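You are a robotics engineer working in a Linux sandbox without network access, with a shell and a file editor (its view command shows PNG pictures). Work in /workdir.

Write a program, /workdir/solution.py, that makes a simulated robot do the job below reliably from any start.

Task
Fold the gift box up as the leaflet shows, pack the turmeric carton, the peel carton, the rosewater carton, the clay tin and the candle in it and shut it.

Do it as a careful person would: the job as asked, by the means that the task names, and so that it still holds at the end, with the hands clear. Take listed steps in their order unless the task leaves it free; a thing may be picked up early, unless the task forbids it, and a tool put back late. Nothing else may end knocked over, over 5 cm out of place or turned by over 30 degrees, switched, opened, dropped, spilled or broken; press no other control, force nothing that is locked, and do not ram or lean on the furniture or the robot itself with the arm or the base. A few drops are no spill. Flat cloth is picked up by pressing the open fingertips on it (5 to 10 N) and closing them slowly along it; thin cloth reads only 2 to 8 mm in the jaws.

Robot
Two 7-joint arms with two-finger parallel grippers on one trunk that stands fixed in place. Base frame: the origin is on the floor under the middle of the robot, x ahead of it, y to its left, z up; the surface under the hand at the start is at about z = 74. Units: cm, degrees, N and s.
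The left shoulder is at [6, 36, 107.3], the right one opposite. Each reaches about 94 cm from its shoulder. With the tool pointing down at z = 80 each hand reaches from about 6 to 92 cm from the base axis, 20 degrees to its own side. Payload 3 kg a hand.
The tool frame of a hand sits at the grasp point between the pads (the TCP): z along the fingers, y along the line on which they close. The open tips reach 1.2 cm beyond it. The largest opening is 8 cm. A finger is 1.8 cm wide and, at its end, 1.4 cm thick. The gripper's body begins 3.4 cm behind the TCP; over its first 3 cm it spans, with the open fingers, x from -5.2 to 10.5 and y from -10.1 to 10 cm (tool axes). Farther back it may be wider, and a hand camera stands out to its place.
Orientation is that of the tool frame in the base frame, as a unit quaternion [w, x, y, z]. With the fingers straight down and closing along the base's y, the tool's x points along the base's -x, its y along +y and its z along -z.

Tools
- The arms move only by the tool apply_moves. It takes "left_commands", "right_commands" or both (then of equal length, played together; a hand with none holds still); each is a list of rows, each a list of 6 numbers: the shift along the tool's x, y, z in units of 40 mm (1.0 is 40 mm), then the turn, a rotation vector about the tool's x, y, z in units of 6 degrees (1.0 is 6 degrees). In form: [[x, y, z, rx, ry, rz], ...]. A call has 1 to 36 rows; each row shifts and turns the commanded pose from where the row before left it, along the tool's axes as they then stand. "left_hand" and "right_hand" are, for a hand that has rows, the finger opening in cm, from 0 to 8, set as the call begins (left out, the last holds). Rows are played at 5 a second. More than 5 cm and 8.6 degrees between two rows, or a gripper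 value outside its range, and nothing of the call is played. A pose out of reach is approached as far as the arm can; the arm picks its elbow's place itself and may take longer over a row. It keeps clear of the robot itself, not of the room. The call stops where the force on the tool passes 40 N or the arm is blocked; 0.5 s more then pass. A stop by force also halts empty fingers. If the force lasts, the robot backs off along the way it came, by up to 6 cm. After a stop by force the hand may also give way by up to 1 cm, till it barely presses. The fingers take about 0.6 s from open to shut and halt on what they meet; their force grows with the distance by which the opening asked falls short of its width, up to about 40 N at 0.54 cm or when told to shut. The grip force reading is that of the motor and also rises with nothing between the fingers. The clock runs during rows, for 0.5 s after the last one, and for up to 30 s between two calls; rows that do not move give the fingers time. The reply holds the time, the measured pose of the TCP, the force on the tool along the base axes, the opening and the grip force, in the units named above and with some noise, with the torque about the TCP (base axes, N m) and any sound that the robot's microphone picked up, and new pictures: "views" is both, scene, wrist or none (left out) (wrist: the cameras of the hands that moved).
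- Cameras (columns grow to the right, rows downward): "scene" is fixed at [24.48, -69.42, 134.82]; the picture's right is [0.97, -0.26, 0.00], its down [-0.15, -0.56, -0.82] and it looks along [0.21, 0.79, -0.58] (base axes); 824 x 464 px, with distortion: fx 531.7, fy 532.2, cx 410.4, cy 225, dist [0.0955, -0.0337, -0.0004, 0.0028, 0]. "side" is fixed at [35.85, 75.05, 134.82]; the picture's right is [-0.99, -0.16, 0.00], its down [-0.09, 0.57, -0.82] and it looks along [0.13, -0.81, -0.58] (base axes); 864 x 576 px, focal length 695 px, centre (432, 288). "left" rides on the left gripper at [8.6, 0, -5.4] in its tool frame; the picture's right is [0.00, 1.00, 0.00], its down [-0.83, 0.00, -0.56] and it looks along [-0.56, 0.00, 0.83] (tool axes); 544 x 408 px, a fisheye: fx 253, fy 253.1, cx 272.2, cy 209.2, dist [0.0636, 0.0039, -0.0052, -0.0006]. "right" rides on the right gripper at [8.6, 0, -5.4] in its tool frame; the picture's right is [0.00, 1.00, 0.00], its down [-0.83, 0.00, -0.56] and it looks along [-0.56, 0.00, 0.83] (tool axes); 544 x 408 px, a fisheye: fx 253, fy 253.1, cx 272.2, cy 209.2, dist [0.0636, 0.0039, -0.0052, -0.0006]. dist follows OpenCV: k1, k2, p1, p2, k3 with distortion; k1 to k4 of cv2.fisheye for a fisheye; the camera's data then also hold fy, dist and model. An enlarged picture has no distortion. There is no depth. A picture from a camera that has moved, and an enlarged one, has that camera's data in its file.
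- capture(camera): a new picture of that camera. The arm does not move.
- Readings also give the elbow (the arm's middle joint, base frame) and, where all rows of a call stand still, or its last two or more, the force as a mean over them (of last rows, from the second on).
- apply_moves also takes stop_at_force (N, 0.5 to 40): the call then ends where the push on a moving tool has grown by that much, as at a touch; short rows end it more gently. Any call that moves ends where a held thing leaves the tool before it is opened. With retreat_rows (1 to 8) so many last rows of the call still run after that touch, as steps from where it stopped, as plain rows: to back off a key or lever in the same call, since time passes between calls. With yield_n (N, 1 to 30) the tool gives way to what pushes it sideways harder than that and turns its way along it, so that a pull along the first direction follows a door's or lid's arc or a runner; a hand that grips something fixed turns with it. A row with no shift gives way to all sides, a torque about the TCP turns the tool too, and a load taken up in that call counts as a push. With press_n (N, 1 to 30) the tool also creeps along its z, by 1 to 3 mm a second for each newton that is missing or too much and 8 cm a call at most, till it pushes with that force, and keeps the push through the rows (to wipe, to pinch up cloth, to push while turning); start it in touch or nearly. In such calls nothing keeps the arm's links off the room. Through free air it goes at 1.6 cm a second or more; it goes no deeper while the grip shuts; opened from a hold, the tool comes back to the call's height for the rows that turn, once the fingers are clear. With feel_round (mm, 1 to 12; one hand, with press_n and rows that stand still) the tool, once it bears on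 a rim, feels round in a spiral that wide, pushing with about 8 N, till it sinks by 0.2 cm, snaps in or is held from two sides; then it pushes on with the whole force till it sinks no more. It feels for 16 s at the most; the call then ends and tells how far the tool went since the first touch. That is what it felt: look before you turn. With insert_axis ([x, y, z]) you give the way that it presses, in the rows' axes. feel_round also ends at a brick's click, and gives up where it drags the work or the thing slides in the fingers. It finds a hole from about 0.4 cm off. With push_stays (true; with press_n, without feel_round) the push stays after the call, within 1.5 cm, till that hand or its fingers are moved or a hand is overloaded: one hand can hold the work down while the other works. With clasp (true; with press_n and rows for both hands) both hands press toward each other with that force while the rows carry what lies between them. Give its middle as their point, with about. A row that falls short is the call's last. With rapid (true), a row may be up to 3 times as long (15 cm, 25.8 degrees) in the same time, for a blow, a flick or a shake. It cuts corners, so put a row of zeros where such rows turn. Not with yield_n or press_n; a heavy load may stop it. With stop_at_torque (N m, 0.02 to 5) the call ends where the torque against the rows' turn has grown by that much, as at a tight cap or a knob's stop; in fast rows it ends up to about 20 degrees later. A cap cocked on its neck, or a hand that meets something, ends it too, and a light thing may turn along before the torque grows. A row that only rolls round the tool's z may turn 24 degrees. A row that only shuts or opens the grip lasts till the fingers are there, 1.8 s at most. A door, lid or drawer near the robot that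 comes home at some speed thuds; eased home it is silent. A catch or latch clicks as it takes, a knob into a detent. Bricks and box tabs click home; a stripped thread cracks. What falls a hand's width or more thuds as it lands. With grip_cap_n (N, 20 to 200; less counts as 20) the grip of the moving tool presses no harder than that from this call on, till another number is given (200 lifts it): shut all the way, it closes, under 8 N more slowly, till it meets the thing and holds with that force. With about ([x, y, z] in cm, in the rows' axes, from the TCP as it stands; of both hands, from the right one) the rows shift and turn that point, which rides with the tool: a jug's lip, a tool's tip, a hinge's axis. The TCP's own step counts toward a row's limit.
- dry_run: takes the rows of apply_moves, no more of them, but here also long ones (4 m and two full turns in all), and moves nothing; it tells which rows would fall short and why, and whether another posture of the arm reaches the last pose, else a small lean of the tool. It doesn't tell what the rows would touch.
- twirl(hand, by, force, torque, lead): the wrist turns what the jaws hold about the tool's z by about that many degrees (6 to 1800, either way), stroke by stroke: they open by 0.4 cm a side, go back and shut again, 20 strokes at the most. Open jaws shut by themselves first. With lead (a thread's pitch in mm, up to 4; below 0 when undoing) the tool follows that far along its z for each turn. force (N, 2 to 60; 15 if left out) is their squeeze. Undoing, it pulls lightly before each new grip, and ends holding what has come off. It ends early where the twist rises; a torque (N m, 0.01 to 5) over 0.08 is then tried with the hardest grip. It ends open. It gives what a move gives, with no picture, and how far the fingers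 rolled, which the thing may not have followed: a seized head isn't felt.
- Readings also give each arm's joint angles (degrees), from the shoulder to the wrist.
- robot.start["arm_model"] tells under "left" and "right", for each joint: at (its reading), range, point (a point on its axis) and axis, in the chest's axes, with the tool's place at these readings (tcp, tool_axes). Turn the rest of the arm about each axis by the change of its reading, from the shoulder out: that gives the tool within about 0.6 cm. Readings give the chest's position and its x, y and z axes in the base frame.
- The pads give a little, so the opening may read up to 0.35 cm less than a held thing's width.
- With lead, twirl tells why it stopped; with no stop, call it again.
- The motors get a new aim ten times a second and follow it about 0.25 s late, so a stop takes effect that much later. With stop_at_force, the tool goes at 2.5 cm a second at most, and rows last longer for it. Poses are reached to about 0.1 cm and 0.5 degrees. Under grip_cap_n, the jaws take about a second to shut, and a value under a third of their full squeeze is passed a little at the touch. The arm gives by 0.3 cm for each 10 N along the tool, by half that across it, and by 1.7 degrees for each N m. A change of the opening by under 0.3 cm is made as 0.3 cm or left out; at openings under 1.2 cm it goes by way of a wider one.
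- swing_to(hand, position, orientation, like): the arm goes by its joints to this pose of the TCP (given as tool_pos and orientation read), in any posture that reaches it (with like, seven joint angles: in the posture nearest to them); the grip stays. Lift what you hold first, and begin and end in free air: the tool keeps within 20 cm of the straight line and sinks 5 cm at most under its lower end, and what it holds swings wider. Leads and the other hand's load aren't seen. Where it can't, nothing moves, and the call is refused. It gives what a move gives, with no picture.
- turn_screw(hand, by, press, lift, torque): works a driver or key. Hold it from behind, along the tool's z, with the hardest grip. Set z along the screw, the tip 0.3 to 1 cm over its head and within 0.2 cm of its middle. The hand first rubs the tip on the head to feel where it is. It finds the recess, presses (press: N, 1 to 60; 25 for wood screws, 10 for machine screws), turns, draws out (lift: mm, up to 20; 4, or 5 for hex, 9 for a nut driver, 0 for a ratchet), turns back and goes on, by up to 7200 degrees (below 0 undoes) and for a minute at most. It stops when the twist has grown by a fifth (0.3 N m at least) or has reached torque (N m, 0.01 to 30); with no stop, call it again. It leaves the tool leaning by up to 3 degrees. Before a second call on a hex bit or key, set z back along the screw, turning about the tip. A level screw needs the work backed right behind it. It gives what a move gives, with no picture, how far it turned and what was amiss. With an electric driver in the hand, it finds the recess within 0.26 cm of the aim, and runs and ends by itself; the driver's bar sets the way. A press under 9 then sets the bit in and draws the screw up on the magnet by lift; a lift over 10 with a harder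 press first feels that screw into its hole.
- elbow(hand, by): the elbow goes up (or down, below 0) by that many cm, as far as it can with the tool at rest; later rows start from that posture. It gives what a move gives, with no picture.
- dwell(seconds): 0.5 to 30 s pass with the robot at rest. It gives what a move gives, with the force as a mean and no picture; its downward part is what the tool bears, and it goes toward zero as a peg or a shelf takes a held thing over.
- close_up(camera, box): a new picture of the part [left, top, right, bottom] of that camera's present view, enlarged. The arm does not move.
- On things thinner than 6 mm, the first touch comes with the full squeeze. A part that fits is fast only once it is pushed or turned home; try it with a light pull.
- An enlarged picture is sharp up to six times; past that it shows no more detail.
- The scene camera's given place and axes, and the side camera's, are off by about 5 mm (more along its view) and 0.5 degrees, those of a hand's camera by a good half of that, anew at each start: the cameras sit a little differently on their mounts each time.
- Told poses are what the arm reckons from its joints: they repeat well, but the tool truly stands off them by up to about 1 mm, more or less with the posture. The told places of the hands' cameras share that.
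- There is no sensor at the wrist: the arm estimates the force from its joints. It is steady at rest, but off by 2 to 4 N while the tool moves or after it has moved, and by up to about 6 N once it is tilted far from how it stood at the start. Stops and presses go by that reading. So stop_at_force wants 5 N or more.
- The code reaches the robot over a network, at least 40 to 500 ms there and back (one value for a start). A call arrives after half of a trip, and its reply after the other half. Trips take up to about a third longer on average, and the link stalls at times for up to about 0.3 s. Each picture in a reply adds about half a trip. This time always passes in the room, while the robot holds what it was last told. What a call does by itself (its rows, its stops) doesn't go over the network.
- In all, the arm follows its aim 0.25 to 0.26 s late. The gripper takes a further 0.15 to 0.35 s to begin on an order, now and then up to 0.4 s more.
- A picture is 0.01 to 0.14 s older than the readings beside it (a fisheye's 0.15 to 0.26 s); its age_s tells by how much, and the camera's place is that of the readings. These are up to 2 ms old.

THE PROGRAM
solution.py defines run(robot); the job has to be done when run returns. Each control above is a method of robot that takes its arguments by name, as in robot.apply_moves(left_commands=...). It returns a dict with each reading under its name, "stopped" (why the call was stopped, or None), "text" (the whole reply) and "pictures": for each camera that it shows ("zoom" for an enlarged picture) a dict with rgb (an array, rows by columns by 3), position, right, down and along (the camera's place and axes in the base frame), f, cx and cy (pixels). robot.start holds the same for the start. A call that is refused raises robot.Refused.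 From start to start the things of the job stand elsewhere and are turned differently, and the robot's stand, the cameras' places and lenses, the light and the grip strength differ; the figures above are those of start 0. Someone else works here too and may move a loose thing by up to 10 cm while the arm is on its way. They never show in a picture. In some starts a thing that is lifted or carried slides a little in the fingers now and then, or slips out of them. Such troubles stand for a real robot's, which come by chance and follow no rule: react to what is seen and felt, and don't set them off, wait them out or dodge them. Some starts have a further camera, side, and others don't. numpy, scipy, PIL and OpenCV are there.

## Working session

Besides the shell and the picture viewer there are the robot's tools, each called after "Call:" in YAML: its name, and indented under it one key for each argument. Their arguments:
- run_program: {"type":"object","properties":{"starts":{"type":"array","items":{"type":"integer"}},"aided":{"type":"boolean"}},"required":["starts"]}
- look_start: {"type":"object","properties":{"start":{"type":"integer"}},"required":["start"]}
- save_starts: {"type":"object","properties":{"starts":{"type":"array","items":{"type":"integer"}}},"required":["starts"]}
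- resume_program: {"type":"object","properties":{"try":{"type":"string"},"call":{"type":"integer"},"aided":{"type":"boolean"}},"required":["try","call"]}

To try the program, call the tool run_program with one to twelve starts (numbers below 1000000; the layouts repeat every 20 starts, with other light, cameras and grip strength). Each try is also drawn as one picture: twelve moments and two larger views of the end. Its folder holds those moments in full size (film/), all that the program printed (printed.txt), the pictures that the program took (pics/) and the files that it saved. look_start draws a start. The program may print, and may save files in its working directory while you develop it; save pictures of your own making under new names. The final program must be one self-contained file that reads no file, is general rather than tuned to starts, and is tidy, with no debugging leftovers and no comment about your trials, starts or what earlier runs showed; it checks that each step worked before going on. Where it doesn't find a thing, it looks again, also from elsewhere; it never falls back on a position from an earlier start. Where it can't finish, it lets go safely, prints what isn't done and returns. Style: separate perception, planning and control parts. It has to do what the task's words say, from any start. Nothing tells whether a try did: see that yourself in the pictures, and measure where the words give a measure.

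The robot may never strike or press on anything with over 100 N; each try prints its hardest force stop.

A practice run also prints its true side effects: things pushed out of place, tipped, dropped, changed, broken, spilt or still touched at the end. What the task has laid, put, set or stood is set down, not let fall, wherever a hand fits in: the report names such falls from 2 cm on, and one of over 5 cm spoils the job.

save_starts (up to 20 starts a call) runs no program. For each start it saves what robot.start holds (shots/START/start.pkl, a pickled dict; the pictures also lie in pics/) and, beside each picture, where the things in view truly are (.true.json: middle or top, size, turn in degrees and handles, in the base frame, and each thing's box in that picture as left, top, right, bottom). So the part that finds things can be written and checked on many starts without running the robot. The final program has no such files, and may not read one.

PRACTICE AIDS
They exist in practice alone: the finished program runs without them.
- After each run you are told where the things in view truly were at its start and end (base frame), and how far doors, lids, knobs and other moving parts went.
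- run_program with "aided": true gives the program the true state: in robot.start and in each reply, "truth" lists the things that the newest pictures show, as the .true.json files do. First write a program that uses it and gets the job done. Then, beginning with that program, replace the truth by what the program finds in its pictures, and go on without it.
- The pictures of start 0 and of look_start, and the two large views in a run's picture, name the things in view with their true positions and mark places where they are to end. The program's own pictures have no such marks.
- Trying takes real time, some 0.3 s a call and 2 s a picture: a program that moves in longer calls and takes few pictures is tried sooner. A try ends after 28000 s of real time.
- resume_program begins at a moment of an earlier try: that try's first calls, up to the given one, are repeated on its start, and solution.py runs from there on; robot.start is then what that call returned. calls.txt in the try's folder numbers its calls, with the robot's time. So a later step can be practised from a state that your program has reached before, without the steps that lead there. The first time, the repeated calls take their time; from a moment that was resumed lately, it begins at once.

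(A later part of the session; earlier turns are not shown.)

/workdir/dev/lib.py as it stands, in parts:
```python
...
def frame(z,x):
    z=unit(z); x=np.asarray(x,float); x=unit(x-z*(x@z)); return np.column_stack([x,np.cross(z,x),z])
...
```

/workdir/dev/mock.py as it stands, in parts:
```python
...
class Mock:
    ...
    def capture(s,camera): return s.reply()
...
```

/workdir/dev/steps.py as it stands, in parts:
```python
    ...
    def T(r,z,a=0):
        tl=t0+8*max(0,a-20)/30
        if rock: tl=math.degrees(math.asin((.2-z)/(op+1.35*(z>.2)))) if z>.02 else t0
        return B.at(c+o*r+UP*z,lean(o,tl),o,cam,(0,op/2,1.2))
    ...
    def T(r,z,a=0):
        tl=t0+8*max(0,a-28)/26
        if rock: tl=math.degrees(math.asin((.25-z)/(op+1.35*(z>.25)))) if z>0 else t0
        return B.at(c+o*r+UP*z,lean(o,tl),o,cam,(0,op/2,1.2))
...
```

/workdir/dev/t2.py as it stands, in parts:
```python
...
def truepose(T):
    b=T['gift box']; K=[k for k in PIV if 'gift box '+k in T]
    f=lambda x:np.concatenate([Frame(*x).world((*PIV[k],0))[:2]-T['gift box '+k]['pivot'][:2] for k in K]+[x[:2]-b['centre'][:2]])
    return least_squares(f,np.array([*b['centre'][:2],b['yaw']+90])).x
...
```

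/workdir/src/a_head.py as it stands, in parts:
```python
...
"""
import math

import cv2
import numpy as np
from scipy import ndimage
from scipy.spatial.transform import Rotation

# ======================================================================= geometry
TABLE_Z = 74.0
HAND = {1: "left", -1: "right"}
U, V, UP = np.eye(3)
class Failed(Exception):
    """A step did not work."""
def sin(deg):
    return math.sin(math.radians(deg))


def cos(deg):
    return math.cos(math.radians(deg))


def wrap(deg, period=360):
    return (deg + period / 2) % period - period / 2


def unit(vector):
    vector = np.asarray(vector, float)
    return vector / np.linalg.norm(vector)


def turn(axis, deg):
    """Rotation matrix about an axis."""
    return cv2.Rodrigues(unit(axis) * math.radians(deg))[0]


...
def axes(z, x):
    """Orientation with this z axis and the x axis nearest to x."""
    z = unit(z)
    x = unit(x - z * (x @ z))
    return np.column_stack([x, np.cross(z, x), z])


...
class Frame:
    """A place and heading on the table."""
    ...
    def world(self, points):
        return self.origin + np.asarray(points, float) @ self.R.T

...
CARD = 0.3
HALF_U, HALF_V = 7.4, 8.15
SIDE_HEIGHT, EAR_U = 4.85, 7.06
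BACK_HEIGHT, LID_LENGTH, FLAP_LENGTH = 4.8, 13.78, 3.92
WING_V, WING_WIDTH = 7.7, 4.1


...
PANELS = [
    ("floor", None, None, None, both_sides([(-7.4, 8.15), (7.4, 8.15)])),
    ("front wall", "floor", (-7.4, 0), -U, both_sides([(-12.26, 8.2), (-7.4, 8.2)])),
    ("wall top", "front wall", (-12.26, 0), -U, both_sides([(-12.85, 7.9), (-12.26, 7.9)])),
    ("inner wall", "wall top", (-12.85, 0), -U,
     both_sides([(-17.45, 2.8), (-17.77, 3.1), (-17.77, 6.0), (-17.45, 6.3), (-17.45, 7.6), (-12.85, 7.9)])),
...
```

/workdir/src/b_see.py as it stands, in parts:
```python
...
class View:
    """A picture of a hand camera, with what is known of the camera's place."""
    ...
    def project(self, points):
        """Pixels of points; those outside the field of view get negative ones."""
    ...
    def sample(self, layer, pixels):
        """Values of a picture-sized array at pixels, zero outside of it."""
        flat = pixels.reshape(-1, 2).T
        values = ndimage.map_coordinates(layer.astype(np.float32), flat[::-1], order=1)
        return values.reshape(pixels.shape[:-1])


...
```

```bash
cd /workdir && for r in runs/0{2[4-9],3[0-6],51}_start3; do echo $r $(grep -c . $r/printed.txt) $(tail -4 $r/solution.py | grep -oE "(press_over|ear3|pinch|front|wing)\(" | tr -d '\n'); done; grep -lE "ear3\(g,B,s,1,b0" runs/*/solution.py; d=$(dirname $(grep -lE "ear3\(g,B,s,1,b0" runs/*/solution.py | tail -1)); grep -v GAP $d/printed.txt | sed -E 's/ e\([^)]*\)[0-9]+//' | cut -c1-170;  d=$(dirname $(grep -lE "a0=79,a=91" runs/*/solution.py | tail -1)); grep -v GAP $d/printed.txt | sed -E 's/ e\([^)]*\)[0-9]+//' | cut -c1-200 | head -4; tail -3 runs/051_start3/printed.txt | cut -c1-200; grep -hoE " (ls|rs)=[0-9]+" runs/04*/printed.txt runs/05[01]*/printed.txt | sort | uniq -c
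```

```text
runs/024_start3 24
runs/025_start3 15
runs/026_start3 9
runs/027_start3 22
runs/028_start3 8
runs/029_start3 18 pinch(front(
runs/030_start3 13 press_over(press_over(
runs/031_start3 17 ear3(ear3(
runs/032_start3 16 pinch(pinch(pinch(front(
runs/033_start3 16 front(
runs/034_start3 9
runs/035_start3 27 pinch(wing(wing(
runs/036_start3 15
runs/051_start3 15 front(pinch(front(pinch(
runs/031_start3/solution.py
[3 136s] hold: L t(0.04 4.16 0.42) F(-6.7 0.7 21.2) o0.0 | lbe=-36 lfe=-30 ls=94 rbe=-1 rfe=-1 rs=71 | box(0.0 -0.0 0.1) y0 t0 
[5 153s] dwell: R t(-2.72 -5.76 1.85) F(-0.5 -3.9 7.0) o0.0 | lbe=-36 lfe=-30 ls=94 rbe=-55 rfe=-55 rs=154 | box(0.0 -0.0 0.1) y0 t0 
[7 157s] off: R t(-0.11 -18.86 10.82) F(1.9 -0.4 0.9) o0.0 | lbe=-36 lfe=-30 ls=94 rbe=-30 rfe=-30 rs=91 | box(0.0 -0.0 0.1) y0 t0 
[10 164s] hold: L t(20.09 9.53 0.45) F(-5.0 0.7 13.8) o0.0 | lbe=-36 ls=94 rbe=-30 rfe=-30 rs=91 | box(0.0 -0.0 0.2) y0 t0 
[13 176s] ear: R t(3.29 -6.54 2.95) F(1.8 1.1 3.4) o0.59 | bw=1 lbe=-36 ls=94 rbe=148 rfe=-30 rs=76 | box(0.0 -0.0 0.2) y0 t1 
[15 191s] up: R t(7.21 -4.58 7.38) F(1.9 -0.0 0.0) o3.0 | lbe=-36 ls=94 rbe=88 rfe=-30 rs=79 | box(0.0 -0.0 0.2) y0 t0 
  travel err right 0.26 [-0.19  0.06  0.17]
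    J [-1.7, 52.1, 27.9, 98.3, -22.3, 33.0, -61.1] [-37.9, 31.2, 69.2, 153.7, -65.9, 29.6, -93.4]
[19 204s] ear: R t(-3.10 -6.34 2.90) F(-0.9 1.1 1.2) o0.63 | lbe=-36 rbe=88 rfe=148 rs=77 | box(0.0 -0.0 0.2) y0 t0 
[21 212s] up: R t(-7.37 -4.08 7.39) F(1.0 -1.4 0.9) o3.02 | lbe=-36 rfe=84 rs=79 | box(0.0 -0.0 0.2) y0 t0 
[25 222s] hold: R t(20.11 -9.65 0.47) F(-3.1 -2.6 18.9) o0.0 | lbe=-36 lfe=-30 ls=94 rbe=88 rs=79 | box(0.1 0.1 0.2) y0 t0 
[28 235s] ear: L t(3.54 6.56 2.90) F(1.8 -2.1 1.8) o0.59 | bw=1 lbe=147 lfe=-30 ls=76 rbe=88 rs=79 | box(0.0 -0.0 0.3) y0 t1 
[30 250s] up: L t(7.37 4.58 7.41) F(-0.8 1.1 0.6) o2.98 | lbe=87 ls=80 rbe=88 rfe=84 rs=79 | box(0.0 -0.0 0.2) y0 t0 
[33 263s] ear: L t(-3.11 6.32 2.89) F(-0.8 -0.5 0.0) o0.59 | lbe=87 lfe=148 ls=78 rbe=88 rfe=84 | box(-0.0 0.0 0.2) y0 t0 
[35 271s] up: L t(-7.35 4.11 7.34) F(-0.5 -0.5 -0.7) o3.0 | lfe=85 ls=80 rbe=88 rfe=84 | box(-0.0 0.0 0.2) y0 t0 
[38 276s] ears: | lbe=87 lfe=85 ls=80 rbe=88 rfe=84 rs=79 | box(-0.0 0.0 0.2) y0 t0 
{'name': 'gift box', 'centre': [45.3, -0.7, 74.2], 'size': [16.3, 14.8, 0.3], 'yaw': -96.0, 'tilt': 0, 'foot_top_z': [74.0, 74.3]}
[5 287s] up: | lbe=87 lfe=85 ls=80 rbe=88 rfe=84 rs=91 | box(-0.0 0.0 0.2) y0 t0 
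[11 298s] pinch: L t(4.45 8.26 2.54) F(-2.3 1.5 5.7) o0.29 | lbe=87 lfe=85 ls=89 rbe=88 rfe=84 rs=91 | box(-0.0 0.1 0.2) y0 t0 
[16 313s] up: R t(-9.64 -4.46 8.35) F(-0.5 0.3 1.1) o0.0 L t(4.58 8.27 2.52) e(0.28 0.09 0.27)1 F(2.5 0.4 8.0) o0.29 | fw=77 iw=6 lbe=87 lfe=89 ls=89 rbe=88 rfe=88 rs=88 wt=8 | box(0.2 -0.1 0.2) y1 t0
[17 315s] off: R t(-18.04 -4.49 5.09) F(3.8 0.4 -0.1) o0.0 | fw=36 iw=1 lbe=87 lfe=85 ls=89 rbe=88 rfe=84 wt=2 | box(0.1 0.0 0.1) y0 t0 
[19 677s] lift: L t(-3.94 -2.76 14.48) e(0.06 0.04 0.09)0 F(0.9 -0.1 -0.9) o7.99 R t(-8.23 -8.68 3.68) e(0.11 -0.05 0.81)2 F(0.7 -1.4 19.8) o7.99 | lid=95 rbe=89 bw~87 | box(0.1 -0.0 0.2) y0 t0 
[22 681s] end: | bw=88 lbe=89 ls=90 lid=95 | box(0.1 -0.0 0.2) y0 t0 
[23 702s] end: | bw=88 lid=95 | box(0.1 -0.0 0.2) y0 t0 
     77  ls=90
      1  ls=92
     78  rs=90
      2  rs=92
```

```bash
cd /workdir && cat > dev/t3.py <<'E'
import sys,pickle,json,glob; sys.path.insert(0,'.')
exec(open('src/a_head.py').read()+open('src/b_see.py').read())
np.set_printoptions(precision=0,suppress=True,linewidth=200)
S={}
for n in range(20):
    s=pickle.load(open(f'shots/{n}/start.pkl','rb'))
    for h in('left','right'):
        v=View(h,s['pictures'][h]); T=json.load(open(glob.glob(f'shots/{n}/pics/*{h}.true.json')[0]))['things']
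        hsv=cv2.cvtColor(cv2.GaussianBlur(v.rgb,(0,0),.7)/255,cv2.COLOR_RGB2HSV)*(1,100,100)
        for t in T:
            if t['name'] in('gift box lid',) or ('size' in t and 'centre' in t and t['size'][0]<7 and abs(t['centre'][1])<41 and 'loof' not in t['name']):
                c=np.array(t['centre']); z=t.get('foot_top_z',[0,74.3])[1]
                for tag,r,zz in((t['name'],1.0,z),('table',4.5,74)):
                    if tag=='table' and 'lid' in t['name']: continue
                    P=np.array([[c[0]+r*cos(a),c[1]+r*sin(a),zz] for a in range(0,360,20)]); p=v.project(P).round().astype(int)
                    if p.min()>15 and p[:,0].max()<520 and p[:,1].max()<275 and hsv[p[:,1],p[:,0],2].min()>5: S.setdefault(tag,[]).append(np.median(hsv[p[:,1],p[:,0]],0))
for k,a in S.items(): a=np.array(a); print(k,len(a),a.min(0),np.percentile(a,10,0),np.median(a,0),np.percentile(a,90,0),a.max(0))
for n in(0,2,7,17):
    D=pickle.load(open(f'runs/052_start{n}/views.pkl','rb')); v=View(D[4][0],D[4][1]); xs=np.arange(15,30,.1)
    print(n,[float(xs[np.argmax(v.sample(v.table,v.project(np.c_[xs,xs*0+y,xs*0+74]))>.5)].round(1)) for y in(18,24,28)])
E
python3 dev/t3.py
```

```text
turmeric carton 15 [28. 70. 56.] [28. 72. 61.] [29. 74. 67.] [30. 77. 77.] [30. 78. 83.]
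table 67 [204.  23.  36.] [207.  25.  39.] [210.  29.  44.] [212.  34.  52.] [215.  36.  56.]
rosewater carton 17 [340.  25.  56.] [343.  27.  57.] [346.  30.  68.] [350.  33.  77.] [352.  34.  84.]
gift box lid 28 [42. 71. 54.] [42. 73. 58.] [44. 74. 66.] [46. 76. 73.] [47. 76. 79.]
candle 17 [257.  39.  40.] [272.  41.  42.] [275.  46.  45.] [281.  49.  49.] [283.  50.  53.]
peel carton 14 [93. 35. 40.] [95. 36. 42.] [101.  39.  48.] [107.  41.  58.] [108.  42.  60.]
clay tin 14 [33.  2. 62.] [35.  4. 63.] [59.  7. 66.] [102.  10.  80.] [127.  11.  83.]
0 [22.0, 22.6, 23.1]
2 [22.5, 22.7, 22.9]
7 [22.1, 22.4, 15.0]
17 [21.9, 22.5, 22.9]
```

```bash
cd /workdir && cat > dev/slots.py <<'E'
import numpy as np, itertools
from scipy.optimize import minimize
S=[(5.4,3.6,0),(5.0,3.4,0),(6.2,2.4,0),(4.2,4.2,1),(3.7,3.7,1)]
D=np.radians(np.arange(0,360,7.5)); D=np.c_[np.cos(D),np.sin(D)]
def rect(c,a,hy,hx):
    y=np.array([np.cos(a),np.sin(a)]); x=np.array([-y[1],y[0]]); return D@c+abs(D@y)*hy+abs(D@x)*hx
def gap(A,B): return np.max(-A-np.roll(B,24))
def terms(x,ang):
    B=[];t=[]
    for i,(L,W,r) in enumerate(S):
        c=x[2*i:2*i+2]; a=ang[i] if i<3 else x[7+i]; y=np.array([np.cos(a),np.sin(a)])
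        b=D@c+W/2 if r else rect(c,a,W/2,L/2)
        t+=[5.7-b[0]+.55,5.4-b[24]+.55,6.8-b[12]+.4,6.8-b[36]+.4]+[gap(b,o) for o in B]
        for k in(-1,1):
            f=rect(c+k*y*(W/2+.3+.7),a,.7,.9); t+=[gap(f,o)+.15 for o in B]
            f=rect(c+k*y*(W/2+.3+1.2),a,1.2,1.1); t+=[6.67-f[24]+.1,8-f[12],8-f[36],gap(f,rect(np.array([7.06,5.3]),0,.15,2.75)),gap(f,rect(np.array([7.06,-5.3]),0,.15,2.75))]
        t+=[12.3-rect(c,a,10.1,1.9)[0]+.5]
        B.append(b)
    return np.array(t)
rng=np.random.default_rng(0); res=[]
import time; t0=time.time()
while time.time()-t0<150:
    ang=rng.integers(2,size=3)*np.pi/2; x=np.r_[rng.uniform(-4.5,4.5,10),rng.uniform(0,np.pi,2),-2]
    r=minimize(lambda x:-x[-1],x,jac=lambda x:-np.eye(13)[12],constraints={'type':'ineq','fun':lambda x:terms(x,ang)-x[-1]},method='SLSQP',options={'maxiter':40})
    res.append((terms(r.x,ang).min(),r.x,ang))
res.sort(key=lambda r:-r[0]); print(len(res))
for m,x,a in res[:6]: print(round(m,2),[(round(float(x[2*i]),1),round(float(x[2*i+1]),1),round(float(np.degrees(a[i] if i<3 else x[7+i])%180))) for i in range(5)])
E
python3 dev/slots.py
```

```text
899
0.29 [(3.3, -1.4, 90), (-3.2, -1.2, 90), (2.4, 3.8, 0), (-2.3, 3.6, 136), (-0.5, -5.1, 161)]
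0.24 [(2.2, 4.1, 0), (-0.9, -1.2, 90), (-2.6, 3.9, 0), (3.9, -1.9, 45), (-1.6, -5.0, 164)]
0.24 [(2.2, 3.1, 0), (-2.9, 3.4, 90), (-2.6, -1.3, 90), (-1.0, -4.9, 1), (4.0, -3.5, 51)]
0.2 [(-3.0, -3.3, 90), (-0.8, 4.3, 0), (3.0, -3.9, 90), (1.7, -0.4, 161), (4.2, 2.9, 116)]
0.18 [(3.4, 1.3, 90), (-3.3, -3.4, 90), (-2.7, 1.9, 0), (2.1, -2.8, 143), (1.0, 5.2, 161)]
0.18 [(-3.1, -2.9, 90), (0.3, 4.5, 0), (3.0, 0.6, 90), (-3.6, 3.0, 114), (2.8, -3.8, 134)]
```

```bash
cd /workdir && python3 - <<'E'
s=open('src/a_head.py').read()
s=s.replace("import math\n\nimport cv2","import math\nfrom collections import namedtuple\n\nimport cv2").replace("from scipy import ndimage\n","from scipy import ndimage\nfrom scipy.optimize import least_squares\n")
s=s.replace("SIDE_HEIGHT, EAR_U = 4.85, 7.06","SIDE_HEIGHT, EAR_U = 4.82, 7.06").replace("13.78, 3.92","13.78, 4.0").replace("7.7, 4.1\n","7.7, 4.05\n")
s+='''
# The things to pack, in their order. A slot is the place (u, v) in the box and
# the heading there of the thing's long side; the fingers close across that.
Thing = namedtuple("Thing", "name length width height round hue saturation slot")
THINGS = [
    Thing("turmeric carton", 5.4, 3.6, 1.8, False, (12, 34.5), (0.45, 1), (-2.75, 3.05, 0)),
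    Thing("peel carton", 5.0, 3.4, 1.8, False, (72, 140), (0.2, 1), (3.3, 3.05, 0)),
    Thing("rosewater carton", 6.2, 2.4, 1.8, False, (315, 368), (0.14, 0.62), (0.6, -3.0, 90)),
    Thing("clay tin", 4.2, 4.2, 1.7, True, (0, 360), (0, 0.17), (-3.35, -2.9, 0)),
    Thing("candle", 3.7, 3.7, 1.6, True, (250, 305), (0.25, 1), (4.3, -2.9, 0)),
]
'''
open('src/a_head.py','w').write(s)
E
cat > src/b_see.py <<'E'


# ===================================================================== perception


class View:
    """A picture of a hand camera, with what is known of the camera's place."""

    def __init__(self, hand, picture, mount_error):
        self.hand = hand
        self.told_position = np.array(picture["position"], float)
        self.told_axes = np.array([picture["right"], picture["down"], picture["along"]], float)
        self.focal = np.array([picture["f"], picture["fy"]])
        self.centre = np.array([picture["cx"], picture["cy"]])
        self.distortion = [*picture["dist"][::-1], 1]
        self.mount(mount_error)
        rgb = picture["rgb"].astype(np.float32)
        self.yellow = (rgb[..., 0] + rgb[..., 1]) / 2 - rgb[..., 2]
        self.hsv = cv2.cvtColor(cv2.GaussianBlur(rgb, (0, 0), 0.7) / 255, cv2.COLOR_RGB2HSV)
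        self.card = self.colour((34.5, 58), (0.5, 1))
        self.table = self.colour((185, 235), (0.17, 0.7))

    def colour(self, hues, saturations):
        hue, saturation, value = np.moveaxis(self.hsv, 2, 0)
        return (((hue - hues[0]) % 360 <= hues[1] - hues[0]) & (value > 0.07)
                & (saturation >= saturations[0]) & (saturation <= saturations[1]))

    def mount(self, error):
        """Take in the camera's shift and turn on its mount, in its own axes."""
        self.position = self.told_position + error[:3] @ self.told_axes
        self.axes = cv2.Rodrigues(np.radians(error[3:]))[0] @ self.told_axes

    def project(self, points):
        ray = (points - self.position) @ self.axes.T
        radius = np.hypot(ray[..., 0], ray[..., 1]) + 1e-9
        angle = np.arctan2(radius, ray[..., 2])
        bent = angle * np.polyval(self.distortion, np.minimum(angle, 1.4) ** 2)
        return self.centre + self.focal * ray[..., :2] * (bent / radius)[..., None]

    def ground(self, pixel, z):
        """Where the ray of a pixel meets the height z, or None if it runs too flat."""
        offset = (pixel - self.centre) / self.focal
        bent = angle = np.linalg.norm(offset) + 1e-9
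        for _ in range(5):
            angle = bent / np.polyval(self.distortion, angle**2)
        ray = np.array([*(offset / bent * math.sin(angle)), math.cos(angle)]) @ self.axes
        return self.position + ray * (z - self.position[2]) / ray[2] if ray[2] < -0.3 else None

    @staticmethod
    def sample(layer, pixels):
        """Values of a picture-sized array at pixels, zero outside of it."""
        values = ndimage.map_coordinates(layer.astype(np.float32), pixels.reshape(-1, 2).T[::-1], order=1)
        return values.reshape(pixels.shape[:-1])


class Blank:
    """Jointed model of the box. A state maps x, y, heading and each crease to its value."""

    CREASES = [panel[0] for panel in PANELS[1:]]

    def __init__(self, spacing=0.45, face_spacing=1.6):
        points, tangents, self.rings, self.spans = [], [], [], {}
        for name, _, _, _, outline in PANELS:
            first, corners = len(points), np.array(outline, np.float32)
            ring, along = [], []
            for a, b in zip(corners, np.roll(corners, -1, 0)):
                count = max(1, round(np.linalg.norm(b - a) / spacing))
                ring += [a] + [a + (b - a) * (k + 0.5) / count for k in range(count)]
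                along += [(0, 0)] + [unit(b - a)] * count
            for z in (0, CARD):
                self.rings.append(np.arange(len(ring)) + len(points))
                points += [(*p, z) for p in ring]
                tangents += [(*t, 0) for t in along]
            us, vs = (np.arange(low + face_spacing / 2, high, face_spacing)
                      for low, high in zip(corners.min(0), corners.max(0)))
            face = [(u, v, CARD / 2) for u in us for v in vs
                    if cv2.pointPolygonTest(corners, (float(u), float(v)), False) > 0]
            points += face
            tangents += [(0, 0, 0)] * len(face)
            self.spans[name] = slice(first, len(points))
        self.flat, self.tangents = np.array(points, float), np.array(tangents, float)
        self.on_edge = self.tangents.any(1)
        self.on_face = self.flat[:, 2] == CARD / 2

    @classmethod
    def flat_state(cls, frame):
        return {"x": frame.x, "y": frame.y, "heading": frame.heading, **dict.fromkeys(cls.CREASES, 0.0)}

    def points(self, state, flat=None):
        """The model's points in the base frame."""
        flat = self.flat if flat is None else flat
        result = np.empty_like(flat)
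        placed = {"floor": (turn(UP, state["heading"]), np.array([state["x"], state["y"], TABLE_Z]))}
        for name, parent, crease, outward, _ in PANELS[1:]:
            R, shift = placed[parent]
            fold, pivot = turn((outward[1], -outward[0], 0), state[name]), np.array([*crease, CARD / 2])
            placed[name] = R @ fold, shift + R @ (pivot - fold @ pivot)
        for name, (R, shift) in placed.items():
            result[self.spans[name]] = flat[self.spans[name]] @ R.T + shift
        return result

    def cover(self, view, pixels, scale=1):
        """Mask of where the model stands in a view."""
        mask = np.zeros(np.array(view.card.shape) * scale, np.uint8)
        fixed = np.round(((pixels + 0.5) * scale - 0.5) * 16).astype(np.int32)
        for low, high in zip(self.rings[::2], self.rings[1::2]):
            rim = np.stack([fixed[low], fixed[high], np.roll(fixed[high], 1, 0), np.roll(fixed[low], 1, 0)], 1)
            for quad in rim:
                cv2.fillConvexPoly(mask, quad, 1, shift=4)
            cv2.fillPoly(mask, [fixed[high]], 1, shift=4)
        return mask

    def outline(self, view, state):
        """Model points on the silhouette: their numbers, pixels and outward normals."""
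        pixels = view.project(self.points(state))
        along = view.project(self.points(state, self.flat + 0.1 * self.tangents)) - pixels
        length = np.linalg.norm(along, axis=1)
        normals = along[:, ::-1] * (1, -1) / np.maximum(length, 1e-9)[:, None]
        mask = self.cover(view, pixels, 3)

        def covered(reaches):
            rays = pixels[:, None] + normals[:, None] * reaches[:, None]
            return view.sample(mask, (rays + 0.5) * 3 - 0.5).max(1) > 0.5

        ahead, behind = covered(np.array([0.6, 2, 3.5])), covered(np.array([-0.6, -2, -3.5]))
        normals[ahead] *= -1
        inside = np.all((pixels > 3) & (pixels < np.array(view.card.shape[::-1]) - 4), 1)
        keep = np.flatnonzero((ahead != behind) & inside & self.on_edge & (length > 0.08))
        return keep, pixels[keep], normals[keep]

    def misfit(self, views, state):
        """Share of the silhouette that the pictures contradict."""
        wrong, seen = 0, 1
        for view in views:
            mask = self.cover(view, view.project(self.points(state)))
            labels, _ = ndimage.label(view.card)
            joined = view.card & np.isin(labels, labels[mask > 0])
            wrong += np.sum(view.table & (cv2.erode(mask, np.ones((5, 5))) > 0))
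            wrong += np.sum(joined & (cv2.dilate(mask, np.ones((3, 3))) == 0))
            seen += np.sum(view.card & (mask > 0))
        return wrong / seen if seen > 500 else np.inf

    def likely_places(self, views, state, xs, ys, headings, count):
        """The states, among these places of the box, that cover most card and least table."""
        shape = self.points({**state, "x": 0, "y": 0, "heading": 0})[self.on_face][::3]
        shifts = np.array([(x, y, 0) for x in xs for y in ys], float)
        found = []
        for heading in headings:
            points = shape @ turn(UP, heading).T + shifts[:, None]
            score = sum(view.sample(view.card * 1.0 - view.table, view.project(points)).sum(1) for view in views)
            x, y, _ = shifts[score.argmax()]
            found.append((score.max(), {**state, "x": x, "y": y, "heading": heading}))
        return [place for _, place in sorted(found, key=lambda entry: -entry[0])[:count]]


def find_edges(view, pixels, normals, reach):
    """How far along each normal the card gives way to the table (nan where it doesn't)."""
    steps = np.arange(-reach - 3, reach + 3.1, 0.5)
    rays = pixels[:, None] + normals[:, None] * steps[:, None]
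    yellow, card, table = (view.sample(layer, rays) for layer in (view.yellow, view.card, view.table))
    middle = (yellow[:, :-12] + yellow[:, 12:]) / 2
    before, after = yellow[:, 6:-6], yellow[:, 7:-5]
    crossing = (before >= middle) & (after < middle) & (card[:, :-12] > 0.6) & (table[:, 12:] > 0.6)
    place = steps[6:-6] + 0.5 * (before - middle) / np.maximum(before - after, 1e-6)
    place = np.where(crossing, place, np.inf)
    nearest = np.take_along_axis(place, np.abs(place).argmin(1)[:, None], 1)[:, 0]
    return np.where(np.isfinite(nearest), nearest, np.nan)


class Fitter:
    """Fits the box, and if asked the cameras' mounts, to its silhouettes on the table."""

    MOUNT_SPREAD = np.array([0.3, 0.3, 0.3, 0.35, 0.35, 0.35])
    PIXEL_SPREAD = 1.5

    def __init__(self):
        self.blank = Blank()
        self.mounts = {hand: np.zeros(6) for hand in HAND.values()}

    def fit(self, views, state, spread, reaches=(14, 8, 4, 3, 2), calibrate=False):
        """Refine the values of a state that spread names, each known to about that much."""
        names = list(spread)
        hands = list(self.mounts) if calibrate else []
        start = np.concatenate([[state[name] for name in names]] + [np.zeros(6) for _ in hands])
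        trust = 1.0 / np.concatenate([list(spread.values())] + [self.MOUNT_SPREAD for _ in hands]) ** 2

        def adopt(values):
            for k, hand in enumerate(hands):
                self.mounts[hand] = values[len(names) + 6 * k:][:6]
            for view in views:
                view.mount(self.mounts[view.hand])
            return {**state, **dict(zip(names, values))}

        def errors(values, matches):
            points = self.blank.points(adopt(values))
            return np.concatenate([((view.project(points[numbers]) - edges) * normals).sum(1)
                                   for view, numbers, edges, normals in matches])

        values = start
        for reach in reaches:
            matches = []
            for view in views:
                numbers, pixels, normals = self.blank.outline(view, adopt(values))
                gap = find_edges(view, pixels, normals, reach)
                found = np.isfinite(gap)
                matches.append((view, numbers[found], (pixels + normals * gap[:, None])[found], normals[found]))
            error = errors(values, matches)
            slope = np.column_stack([(errors(values + 0.01 * e, matches) - error) / 0.01
                                     for e in np.eye(len(values))])
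            step = np.zeros(len(values))
            for _ in range(4):
                weight = 1 / (1 + ((error + slope @ step) / (0.3 * reach)) ** 2) / self.PIXEL_SPREAD**2
                step = -np.linalg.solve(slope.T @ (slope * weight[:, None]) + np.diag(trust),
                                        slope.T @ (error * weight) + (values - start) * trust)
            values = values + step
        return adopt(values)


def thing_corners(thing, frame):
    """Points whose convex hull is the thing, standing at a frame."""
    if thing.round:
        ring = [(cos(a) * thing.width / 2, sin(a) * thing.width / 2) for a in range(0, 360, 15)]
    else:
        ring = [(a * thing.length / 2, b * thing.width / 2) for a in (-1, -0.5, 0, 0.5, 1) for b in (-1, 0, 1)]
    return frame.world([(u, v, z) for u, v in ring for z in (0, thing.height)])


def locate_thing(view, thing, base=TABLE_Z):
    """Frame of a thing that lies flat at the height base, or None if the view doesn't show it so."""
    directions = np.array([(cos(a), sin(a)) for a in range(0, 360, 15)]).T
    mask = view.colour(thing.hue, thing.saturation).astype(np.uint8)
    mask = cv2.morphologyEx(cv2.morphologyEx(mask, cv2.MORPH_OPEN, np.ones((3, 3))), cv2.MORPH_CLOSE, np.ones((3, 3)))
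    count, labels, stats, centres = cv2.connectedComponentsWithStats(mask)
    found = []
    for label in range(1, count):
        area = stats[label, cv2.CC_STAT_AREA]
        middle = view.ground(centres[label], base + 0.7 * thing.height) if area > 60 else None
        if middle is None:
            continue
        expected = cv2.contourArea(cv2.convexHull(
            view.project(thing_corners(thing, Frame(*middle[:2], 0, base))).astype(np.float32)))
        if not 0.4 < area / expected < 1.8:
            continue
        blob = (labels == label).astype(np.uint8)
        around = cv2.dilate(blob, np.ones((13, 13))) > cv2.dilate(blob, np.ones((7, 7)))
        if np.mean((view.table | view.card)[around]) < 0.4:
            continue
        extent = (np.argwhere(blob)[:, ::-1] @ directions).max(0) + 0.3

        def errors(place):
            return (view.project(thing_corners(thing, Frame(*place, base))) @ directions).max(0) - extent

        fit = min((least_squares(errors, [*middle[:2], heading], loss="soft_l1", x_scale=[1, 1, 20], max_nfev=15)
                   for heading in ([0] if thing.round else [0, 60, 120])), key=lambda result: result.cost)
        misfit = np.abs(fit.fun).mean() / math.sqrt(expected)
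        if misfit < 0.06:
            found.append((misfit, Frame(*fit.x, base)))
    return min(found, key=lambda entry: entry[0])[1] if found else None


class Eyes:
    """What the hand cameras have shown of the box, the things and the table."""

    GRID = np.stack([*np.meshgrid(np.arange(18.0, 90), np.arange(-55.0, 56), indexing="ij"),
                     np.full((72, 111), TABLE_Z)], -1)
    PLACE_SPREAD = {"x": 2, "y": 2, "heading": 5}
    GOOD_FIT = 0.02

    def __init__(self, robot):
        self.robot = robot
        self.fitter = Fitter()
        self.blank = self.fitter.blank
        self.state = None
        self.things = {}
        self.bare = np.zeros(self.GRID.shape[:2], bool)
        self.stand = np.zeros((0, 3))

    @property
    def box(self):
        return Frame(self.state["x"], self.state["y"], self.state["heading"])

    def view(self, s):
        hand = HAND[s]
        return View(hand, self.robot.capture(camera=hand)["pictures"][hand], self.fitter.mounts[hand])

    def best_fit(self, views, states, spread):
        fits = [self.fitter.fit(views, state, spread) for state in states]
        return min(((self.blank.misfit(views, state), state) for state in fits), key=lambda entry: entry[0])

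    def find_blank(self, views):
        """Find the flat blank anywhere on the table and use it to calibrate the cameras."""
        places = self.blank.likely_places(views[:2], Blank.flat_state(Frame(0, 0, 0)), np.arange(26, 70, 2),
                                          np.arange(-30, 31, 2), np.arange(-180, 180, 8), 8)
        _, state = self.best_fit(views[:2], places, self.PLACE_SPREAD)
        state = self.fitter.fit(views, state, self.PLACE_SPREAD, (8, 4, 3, 2, 2, 2), calibrate=True)
        if self.blank.misfit(views, state) > self.GOOD_FIT:
            raise Failed("the flat blank was not found")
        self.state = state

    def follow_box(self, views, shapes=({},)):
        """Update the box. Shapes lists likely angles of the creases that may have changed, best first."""
        spread = {**self.PLACE_SPREAD, **{name: 25 for shape in shapes for name in shape}}
        states = [{**self.state, **shape} for shape in shapes]
        misfit, state = self.best_fit(views, states[:1], spread)
        if misfit > self.GOOD_FIT / 5:
            misfit, state = self.best_fit(views, [state] + states[1:], spread)
        if misfit > self.GOOD_FIT:
            near = np.arange(-13, 13.1, 1.3)
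            places = [place for old in states for place in self.blank.likely_places(
                views, old, old["x"] + near, old["y"] + near, old["heading"] + np.arange(-42, 43, 6), 2)]
            misfit, state = self.best_fit(views, [state] + places, spread)
        if misfit > 3 * self.GOOD_FIT:
            raise Failed("the box does not look as it should")
        self.state = state

    def box_stayed(self, view):
        """Whether a close view shows the box where it is thought to be."""
        state = self.fitter.fit([view], self.state, {"x": 1, "y": 1, "heading": 2}, (12, 6, 3))
        seen = Frame(state["x"], state["y"], state["heading"])
        shift, twist = self.box.offset(seen)
        return self.blank.misfit([view], state) < 3 * self.GOOD_FIT and shift < 0.6 and twist < 2

    def find_thing(self, views, thing, base=TABLE_Z):
        """Update a thing's place from the nearest of the views that show it."""
        found = [(np.linalg.norm(place.origin - view.position), place)
                 for view in views for place in [locate_thing(view, thing, base)] if place]
        if found:
            self.things[thing] = min(found, key=lambda entry: entry[0])[1]
        return bool(found)

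    def map_table(self, views):
        """Note where the table is bare, and take what stands at its far end for a leaning board."""
        for view in views:
            self.bare |= view.sample(view.table, view.project(self.GRID)) > 0.5
        loose = np.vstack([self.blank.points(self.state)] + [thing_corners(*entry) for entry in self.things.items()])
        top = ndimage.binary_closing(self.bare | (self.distances(loose) < 1.2), iterations=2, border_value=1)
        taken = ~top & (self.GRID[..., 0] > 64)
        height = 1.55 * ndimage.distance_transform_edt(taken)
        self.stand = (self.GRID + height[..., None] * UP)[taken & (height < 28)]

    @classmethod
    def distances(cls, points):
        """For each cell of the grid, how far it lies from the nearest of these points, seen from above."""
        free = np.ones(cls.GRID.shape[:2], bool)
        cells = np.clip(np.round(points[:, :2] - cls.GRID[0, 0, :2]).astype(int), 0, np.array(free.shape) - 1)
        free[cells[:, 0], cells[:, 1]] = False
        return ndimage.distance_transform_edt(free)

    def obstacles(self, without=None):
        """Points on everything known to stand on the table."""
        points = [self.stand] + [thing_corners(*entry) for entry in self.things.items() if entry[0] != without]
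        if self.state:
            box = self.blank.points(self.state)
            points.append(box[box[:, 2] > TABLE_Z + 0.5][::2])
        return np.vstack(points)
E
cat > dev/t4.py <<'E'
import sys,pickle,time,json,glob; sys.path.insert(0,'dev')
from t2 import truepose
exec(open('src/a_head.py').read()+open('src/b_see.py').read())
np.set_printoptions(precision=2,suppress=True,linewidth=200)
def err(th,p,t): return f"{np.linalg.norm(p.origin[:2]-t['centre'][:2]):.2f}"+('' if th.round else f"/{wrap(p.heading-t['yaw'],180):.0f}")
ims=[]
for n in(0,2,7,17):
    D=pickle.load(open(f'runs/052_start{n}/views.pkl','rb')); T={t['name']:t for d in D for t in d[2]}
    E=Eyes(None); views=[View(d[0],d[1],np.zeros(6)) for d in D[:8]]; t=time.time(); E.find_blank(views); t1=time.time()
    print(n,np.array([E.state[k] for k in('x','y','heading')])-truepose(T),round(E.blank.misfit(views,E.state),4),round(t1-t,1))
    for th in THINGS:
        print('  ',th.name[:4],[err(th,p,T[th.name]) if p else '-' for v in views for p in[locate_thing(v,th)]],end=' '); E.find_thing(views,th); print(err(th,E.things[th],T[th.name]))
    E.map_table(views); im=E.bare*100; c=(E.stand[:,:2]-E.GRID[0,0,:2]).astype(int); im[c[:,0],c[:,1]]=150+3*(E.stand[:,2]-74); ims.append(im[::-1,::-1])
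cv2.imwrite('v/m.png',cv2.resize(np.hstack(ims).astype('u1'),None,fx=3,fy=3,interpolation=0))
ok=bad=miss=0
for n in range(20):
    s=pickle.load(open(f'shots/{n}/start.pkl','rb')); T={t['name']:t for f in glob.glob(f'shots/{n}/pics/*.true.json') for t in json.load(open(f))['things']}
    for h in('left','right'):
        v=View(h,s['pictures'][h],np.zeros(6))
        for th in THINGS:
            p=locate_thing(v,th); c=v.project(np.array(T[th.name]['centre']))
            if p and np.linalg.norm(p.origin[:2]-T[th.name]['centre'][:2])>1.3: print('BAD',n,h,th.name,p.origin)
            elif p: ok+=1
            elif 25<c[1]<265 and 60<c[0]<480: print('miss',n,h,th.name,c)
print(ok)
E
python3 dev/t4.py
```

```text
0 [ 0.08 -0.08 -0.34] 0.0003 1.7
   turm ['0.17/-1', '-', '0.22/0', '-', '0.24/-1', '0.44/1', '0.10/-1', '0.24/-11'] 0.22/0
   peel ['0.10/-2', '-', '-', '-', '0.18/-0', '0.48/15', '0.06/-3', '-'] 0.18/-0
   rose ['0.23/0', '0.44/12', '0.28/1', '-', '0.45/1', '0.60/9', '0.28/-1', '-'] 0.28/-1
   clay ['1.22', '0.26', '1.11', '0.30', '-', '0.03', '1.34', '0.76'] 0.03
   cand ['0.59', '0.08', '0.48', '0.13', '0.22', '0.05', '0.53', '0.19'] 0.05
2 [  -0.01   -0.01 -360.08] 0.0003 1.5
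   turm ['0.08/-0', '-', '0.05/-1', '0.30/3', '0.16/-0', '0.27/3', '0.26/-1', '-'] 0.16/-0
   peel ['0.02/-0', '-', '0.09/-1', '0.23/9', '0.19/-0', '0.30/4', '0.12/-4', '-'] 0.19/-0
   rose ['0.08/-2', '0.49/3', '-', '0.42/3', '0.13/-0', '0.54/2', '0.04/-1', '0.29/6'] 0.04/-1
   clay ['0.91', '0.18', '0.80', '0.10', '0.48', '0.17', '0.80', '0.48'] 0.17
   cand ['0.16', '0.12', '0.07', '0.03', '0.16', '0.07', '0.10', '0.08'] 0.08
7 [ 0.02 -0.05  0.05] 0.0 1.5
   turm ['0.21/4', '0.43/9', '0.07/0', '0.29/7', '0.13/-0', '0.39/1', '0.13/-0', '0.28/3'] 0.07/0
   peel ['0.13/-1', '0.67/-16', '0.04/0', '0.62/-10', '0.10/2', '0.39/-22', '0.25/2', '-'] 0.04/0
   rose ['-', '0.50/6', '0.20/0', '0.34/6', '0.05/1', '0.28/1', '-', '-'] 0.05/1
   clay ['1.37', '0.07', '-', '-', '-', '0.58', '-', '0.44'] 0.44
   cand ['-', '0.07', '-', '-', '-', '0.25', '-', '0.20'] 0.25
17 [-0.04 -0.06  0.36] 0.0 1.5
   turm ['0.52/-3', '-', '0.33/1', '-', '0.16/1', '0.28/4', '0.78/-7', '-'] 0.16/1
   peel ['0.22/-1', '-', '-', '-', '0.18/0', '-', '0.44/7', '-'] 0.18/0
   rose ['0.10/1', '0.76/-11', '0.10/-1', '0.61/-7', '0.07/3', '0.59/10', '0.05/-0', '0.39/-5'] 0.05/-0
   clay ['0.79', '0.24', '0.77', '0.04', '0.69', '0.22', '0.63', '0.25'] 0.04
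   cand ['0.47', '0.11', '0.55', '0.11', '0.45', '0.22', '-', '0.13'] 0.13
BAD 5 right turmeric carton [50.16 25.02 74.  ]
miss 5 right clay tin [276.66  63.27]
miss 9 left rosewater carton [137.32 176.42]
miss 16 right peel carton [413.44 244.7 ]
90
```

```bash
cd /workdir && cat > dev/t5.py <<'E'
import sys,pickle,json,glob
exec(open('src/a_head.py').read()+open('src/b_see.py').read())
np.set_printoptions(precision=2,suppress=True,linewidth=200)
out=[]
def crop(pic,th,c):
    v=View('l',pic,np.zeros(6)); x,y=v.project(np.array(c)).astype(int); m=v.colour(th.hue,th.saturation)
    a=pic['rgb'][y-32:y+32,x-32:x+32]; b=np.repeat((m*255).astype('u1')[y-32:y+32,x-32:x+32,None],3,2); out.append(np.vstack([a,b]))
    if th.name=='clay tin': print(v.hsv[y-26:y+2:2,x,1].round(2),v.hsv[y-26:y+2:2,x,2].round(2))
for n,h,k in((5,'right',3),(9,'left',2),(16,'right',1)):
    s=pickle.load(open(f'shots/{n}/start.pkl','rb')); T={t['name']:t for f in glob.glob(f'shots/{n}/pics/*.true.json') for t in json.load(open(f))['things']}
    crop(s['pictures'][h],THINGS[k],T[THINGS[k].name]['centre'])
for n,i in((0,7),(2,7),(7,5)):
    D=pickle.load(open(f'runs/052_start{n}/views.pkl','rb')); T={t['name']:t for d in D for t in d[2]}; crop(D[i][1],THINGS[3],T['clay tin']['centre'])
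cv2.imwrite('v/m2.png',cv2.resize(np.hstack(out),None,fx=3,fy=3,interpolation=0)[...,::-1])
a=cv2.imread('v/m.png'); b=cv2.imread('v/m2.png'); cv2.imwrite('v/m2.png',np.vstack([b,cv2.resize(a,(b.shape[1],a.shape[0]))]))
E
python3 dev/t5.py
```

```text
[0.18 0.17 0.09 0.06 0.11 0.11 0.1  0.1  0.13 0.11 0.12 0.11 0.11 0.11] [0.48 0.45 0.44 0.74 0.85 0.84 0.84 0.79 0.57 0.69 0.72 0.81 0.81 0.78]
[0.3  0.3  0.3  0.3  0.3  0.29 0.3  0.32 0.33 0.18 0.05 0.06 0.07 0.07] [0.41 0.4  0.4  0.38 0.37 0.34 0.31 0.27 0.23 0.24 0.26 0.57 0.68 0.67]
[0.25 0.25 0.26 0.27 0.26 0.26 0.28 0.31 0.18 0.07 0.11 0.11 0.11 0.11] [0.34 0.34 0.33 0.31 0.29 0.28 0.25 0.2  0.18 0.21 0.51 0.61 0.62 0.6 ]
[0.31 0.31 0.3  0.31 0.29 0.3  0.3  0.25 0.09 0.04 0.06 0.08 0.08 0.09] [0.43 0.43 0.42 0.41 0.38 0.36 0.31 0.27 0.31 0.39 0.59 0.72 0.74 0.69]
```

View /workdir/v/m2.png

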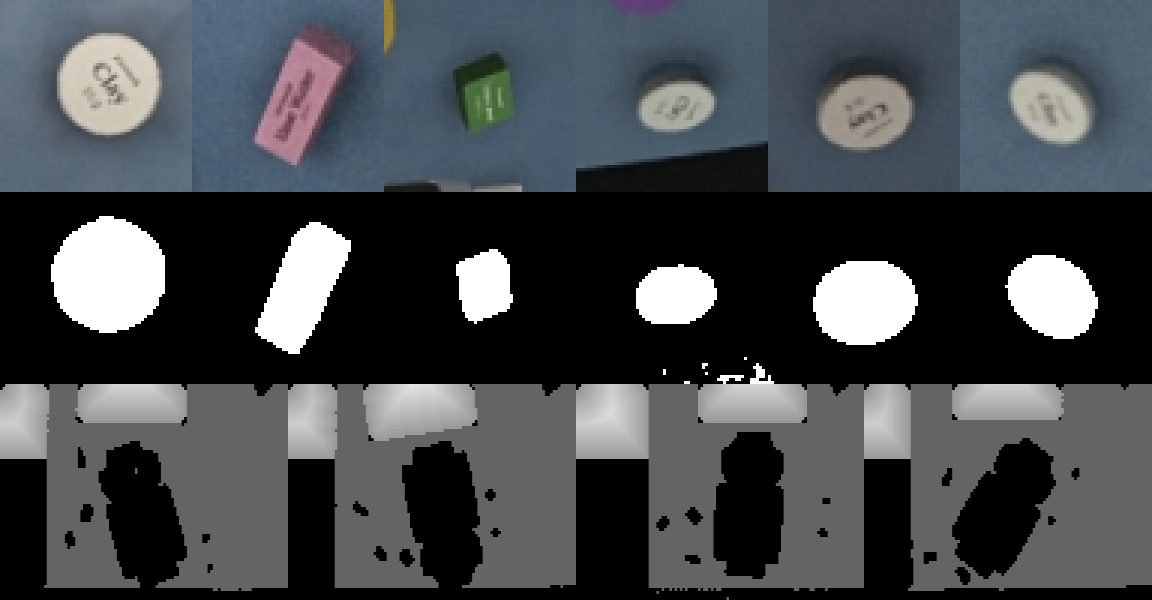

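```bash
cd /workdir && python3 - <<'E'
s=open('src/b_see.py').read()
s=s.replace('''        rgb = picture["rgb"].astype(np.float32)
        self.yellow''','''        rgb = white_balanced(picture["rgb"].astype(np.float32))
        self.yellow''')
s=s.replace('''class View:
''','''def white_balanced(rgb):
    """Take the camera's colour cast out, with the blue table as the reference."""
    red, green, blue = np.moveaxis(cv2.blur(rgb, (5, 5)), 2, 0)
    table = (blue > 1.12 * red) & (green > 1.03 * red) & (blue > 1.03 * green) & (blue > 40)
    if table.mean() < 0.03:
        return rgb
    gain = np.array([0.71, 0.85, 1.0]) / np.median(rgb[table], 0)
    return rgb * np.clip(gain / gain[1], 0.8, 1.25).astype(np.float32)


class View:
''',1)
s=s.replace('''def thing_corners(thing, frame):
    """Points whose convex hull is the thing, standing at a frame."""''','''def thing_corners(thing, frame, top_only=False):
    """Points whose convex hull is the thing, standing at a frame."""''')
s=s.replace("for z in (0, thing.height)])","for z in (0, thing.height)[top_only:]])")
s=s.replace('''        extent = (np.argwhere''','''        if white:
            value = view.hsv[..., 2]
            blob &= value > 0.72 * np.percentile(value[blob > 0], 85)
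        extent = (np.argwhere''')
s=s.replace("return (view.project(thing_corners(thing, Frame(*place, base))) @","return (view.project(thing_corners(thing, Frame(*place, base), white)) @")
s=s.replace('''    mask = view.colour(thing.hue''','''    white = thing.saturation[0] == 0  # its shaded wall hardly differs from the table
    mask = view.colour(thing.hue''')
open('src/b_see.py','w').write(s)
E
sed -i 's/^for n in(0,2,7,17):/for n in(0,17):/' dev/t4.py; python3 dev/t4.py; cat >> dev/t5.py <<'E'
s=pickle.load(open(f'shots/9/start.pkl','rb')); v=View('l',s['pictures']['left'],np.zeros(6))
src=open('src/b_see.py').read().replace("        if misfit < 0.06:","        print(misfit,fit.x,area/expected,fit.fun.round(1))\n        if misfit < 0.06:"); exec(src); print(locate_thing(v,THINGS[2]))
E
python3 dev/t5.py | tail -3
```

```text
0 [ 0.08 -0.08 -0.34] 0.0002 1.8
   turm ['0.17/-0', '-', '0.22/0', '-', '0.25/-1', '0.44/1', '0.09/-0', '0.24/-10'] 0.22/0
   peel ['0.10/-2', '-', '-', '-', '0.19/-0', '0.48/15', '0.10/-3', '-'] 0.19/-0
   rose ['0.27/0', '0.53/8', '0.31/0', '-', '0.48/0', '0.47/6', '0.27/-1', '-'] 0.27/-1
   clay ['0.15', '0.05', '0.11', '0.03', '-', '0.05', '0.17', '0.05'] 0.05
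   cand ['0.65', '0.09', '0.45', '0.15', '0.19', '0.05', '0.51', '0.18'] 0.05
17 [-0.05 -0.06  0.37] 0.0 1.7
   turm ['0.53/-3', '-', '0.34/1', '-', '0.17/1', '0.29/4', '0.77/-7', '-'] 0.17/1
   peel ['0.24/-1', '-', '-', '-', '0.19/1', '-', '-', '-'] 0.19/1
   rose ['0.09/1', '-', '0.10/-1', '0.64/-7', '0.10/3', '-', '0.04/0', '0.33/-6'] 0.04/0
   clay ['0.15', '0.08', '0.10', '0.06', '0.06', '0.12', '0.26', '0.09'] 0.06
   cand ['0.47', '0.13', '0.51', '0.12', '0.45', '0.23', '-', '0.13'] 0.13
BAD 5 right turmeric carton [50.15 25.05 74.  ]
99
[0.31 0.31 0.3  0.31 0.3  0.3  0.3  0.26 0.1  0.02 0.06 0.07 0.08 0.09] [0.44 0.44 0.43 0.42 0.39 0.37 0.32 0.27 0.31 0.39 0.61 0.73 0.75 0.7 ]
0.05079010186662466 [ 64.14  13.02 143.1 ] 0.7626220520542425 [2.4 1.1 0.2 1.2 2.1 2.9 3.5 2.8 1.6 2.2 2.4 2.4 2.3 1.2 0.5 0.8 1.4 1.6 1.7 1.1 0.1 1.2 1.7 2.1]
<__main__.Frame object at 0x7fa3aa38c6e0>
```

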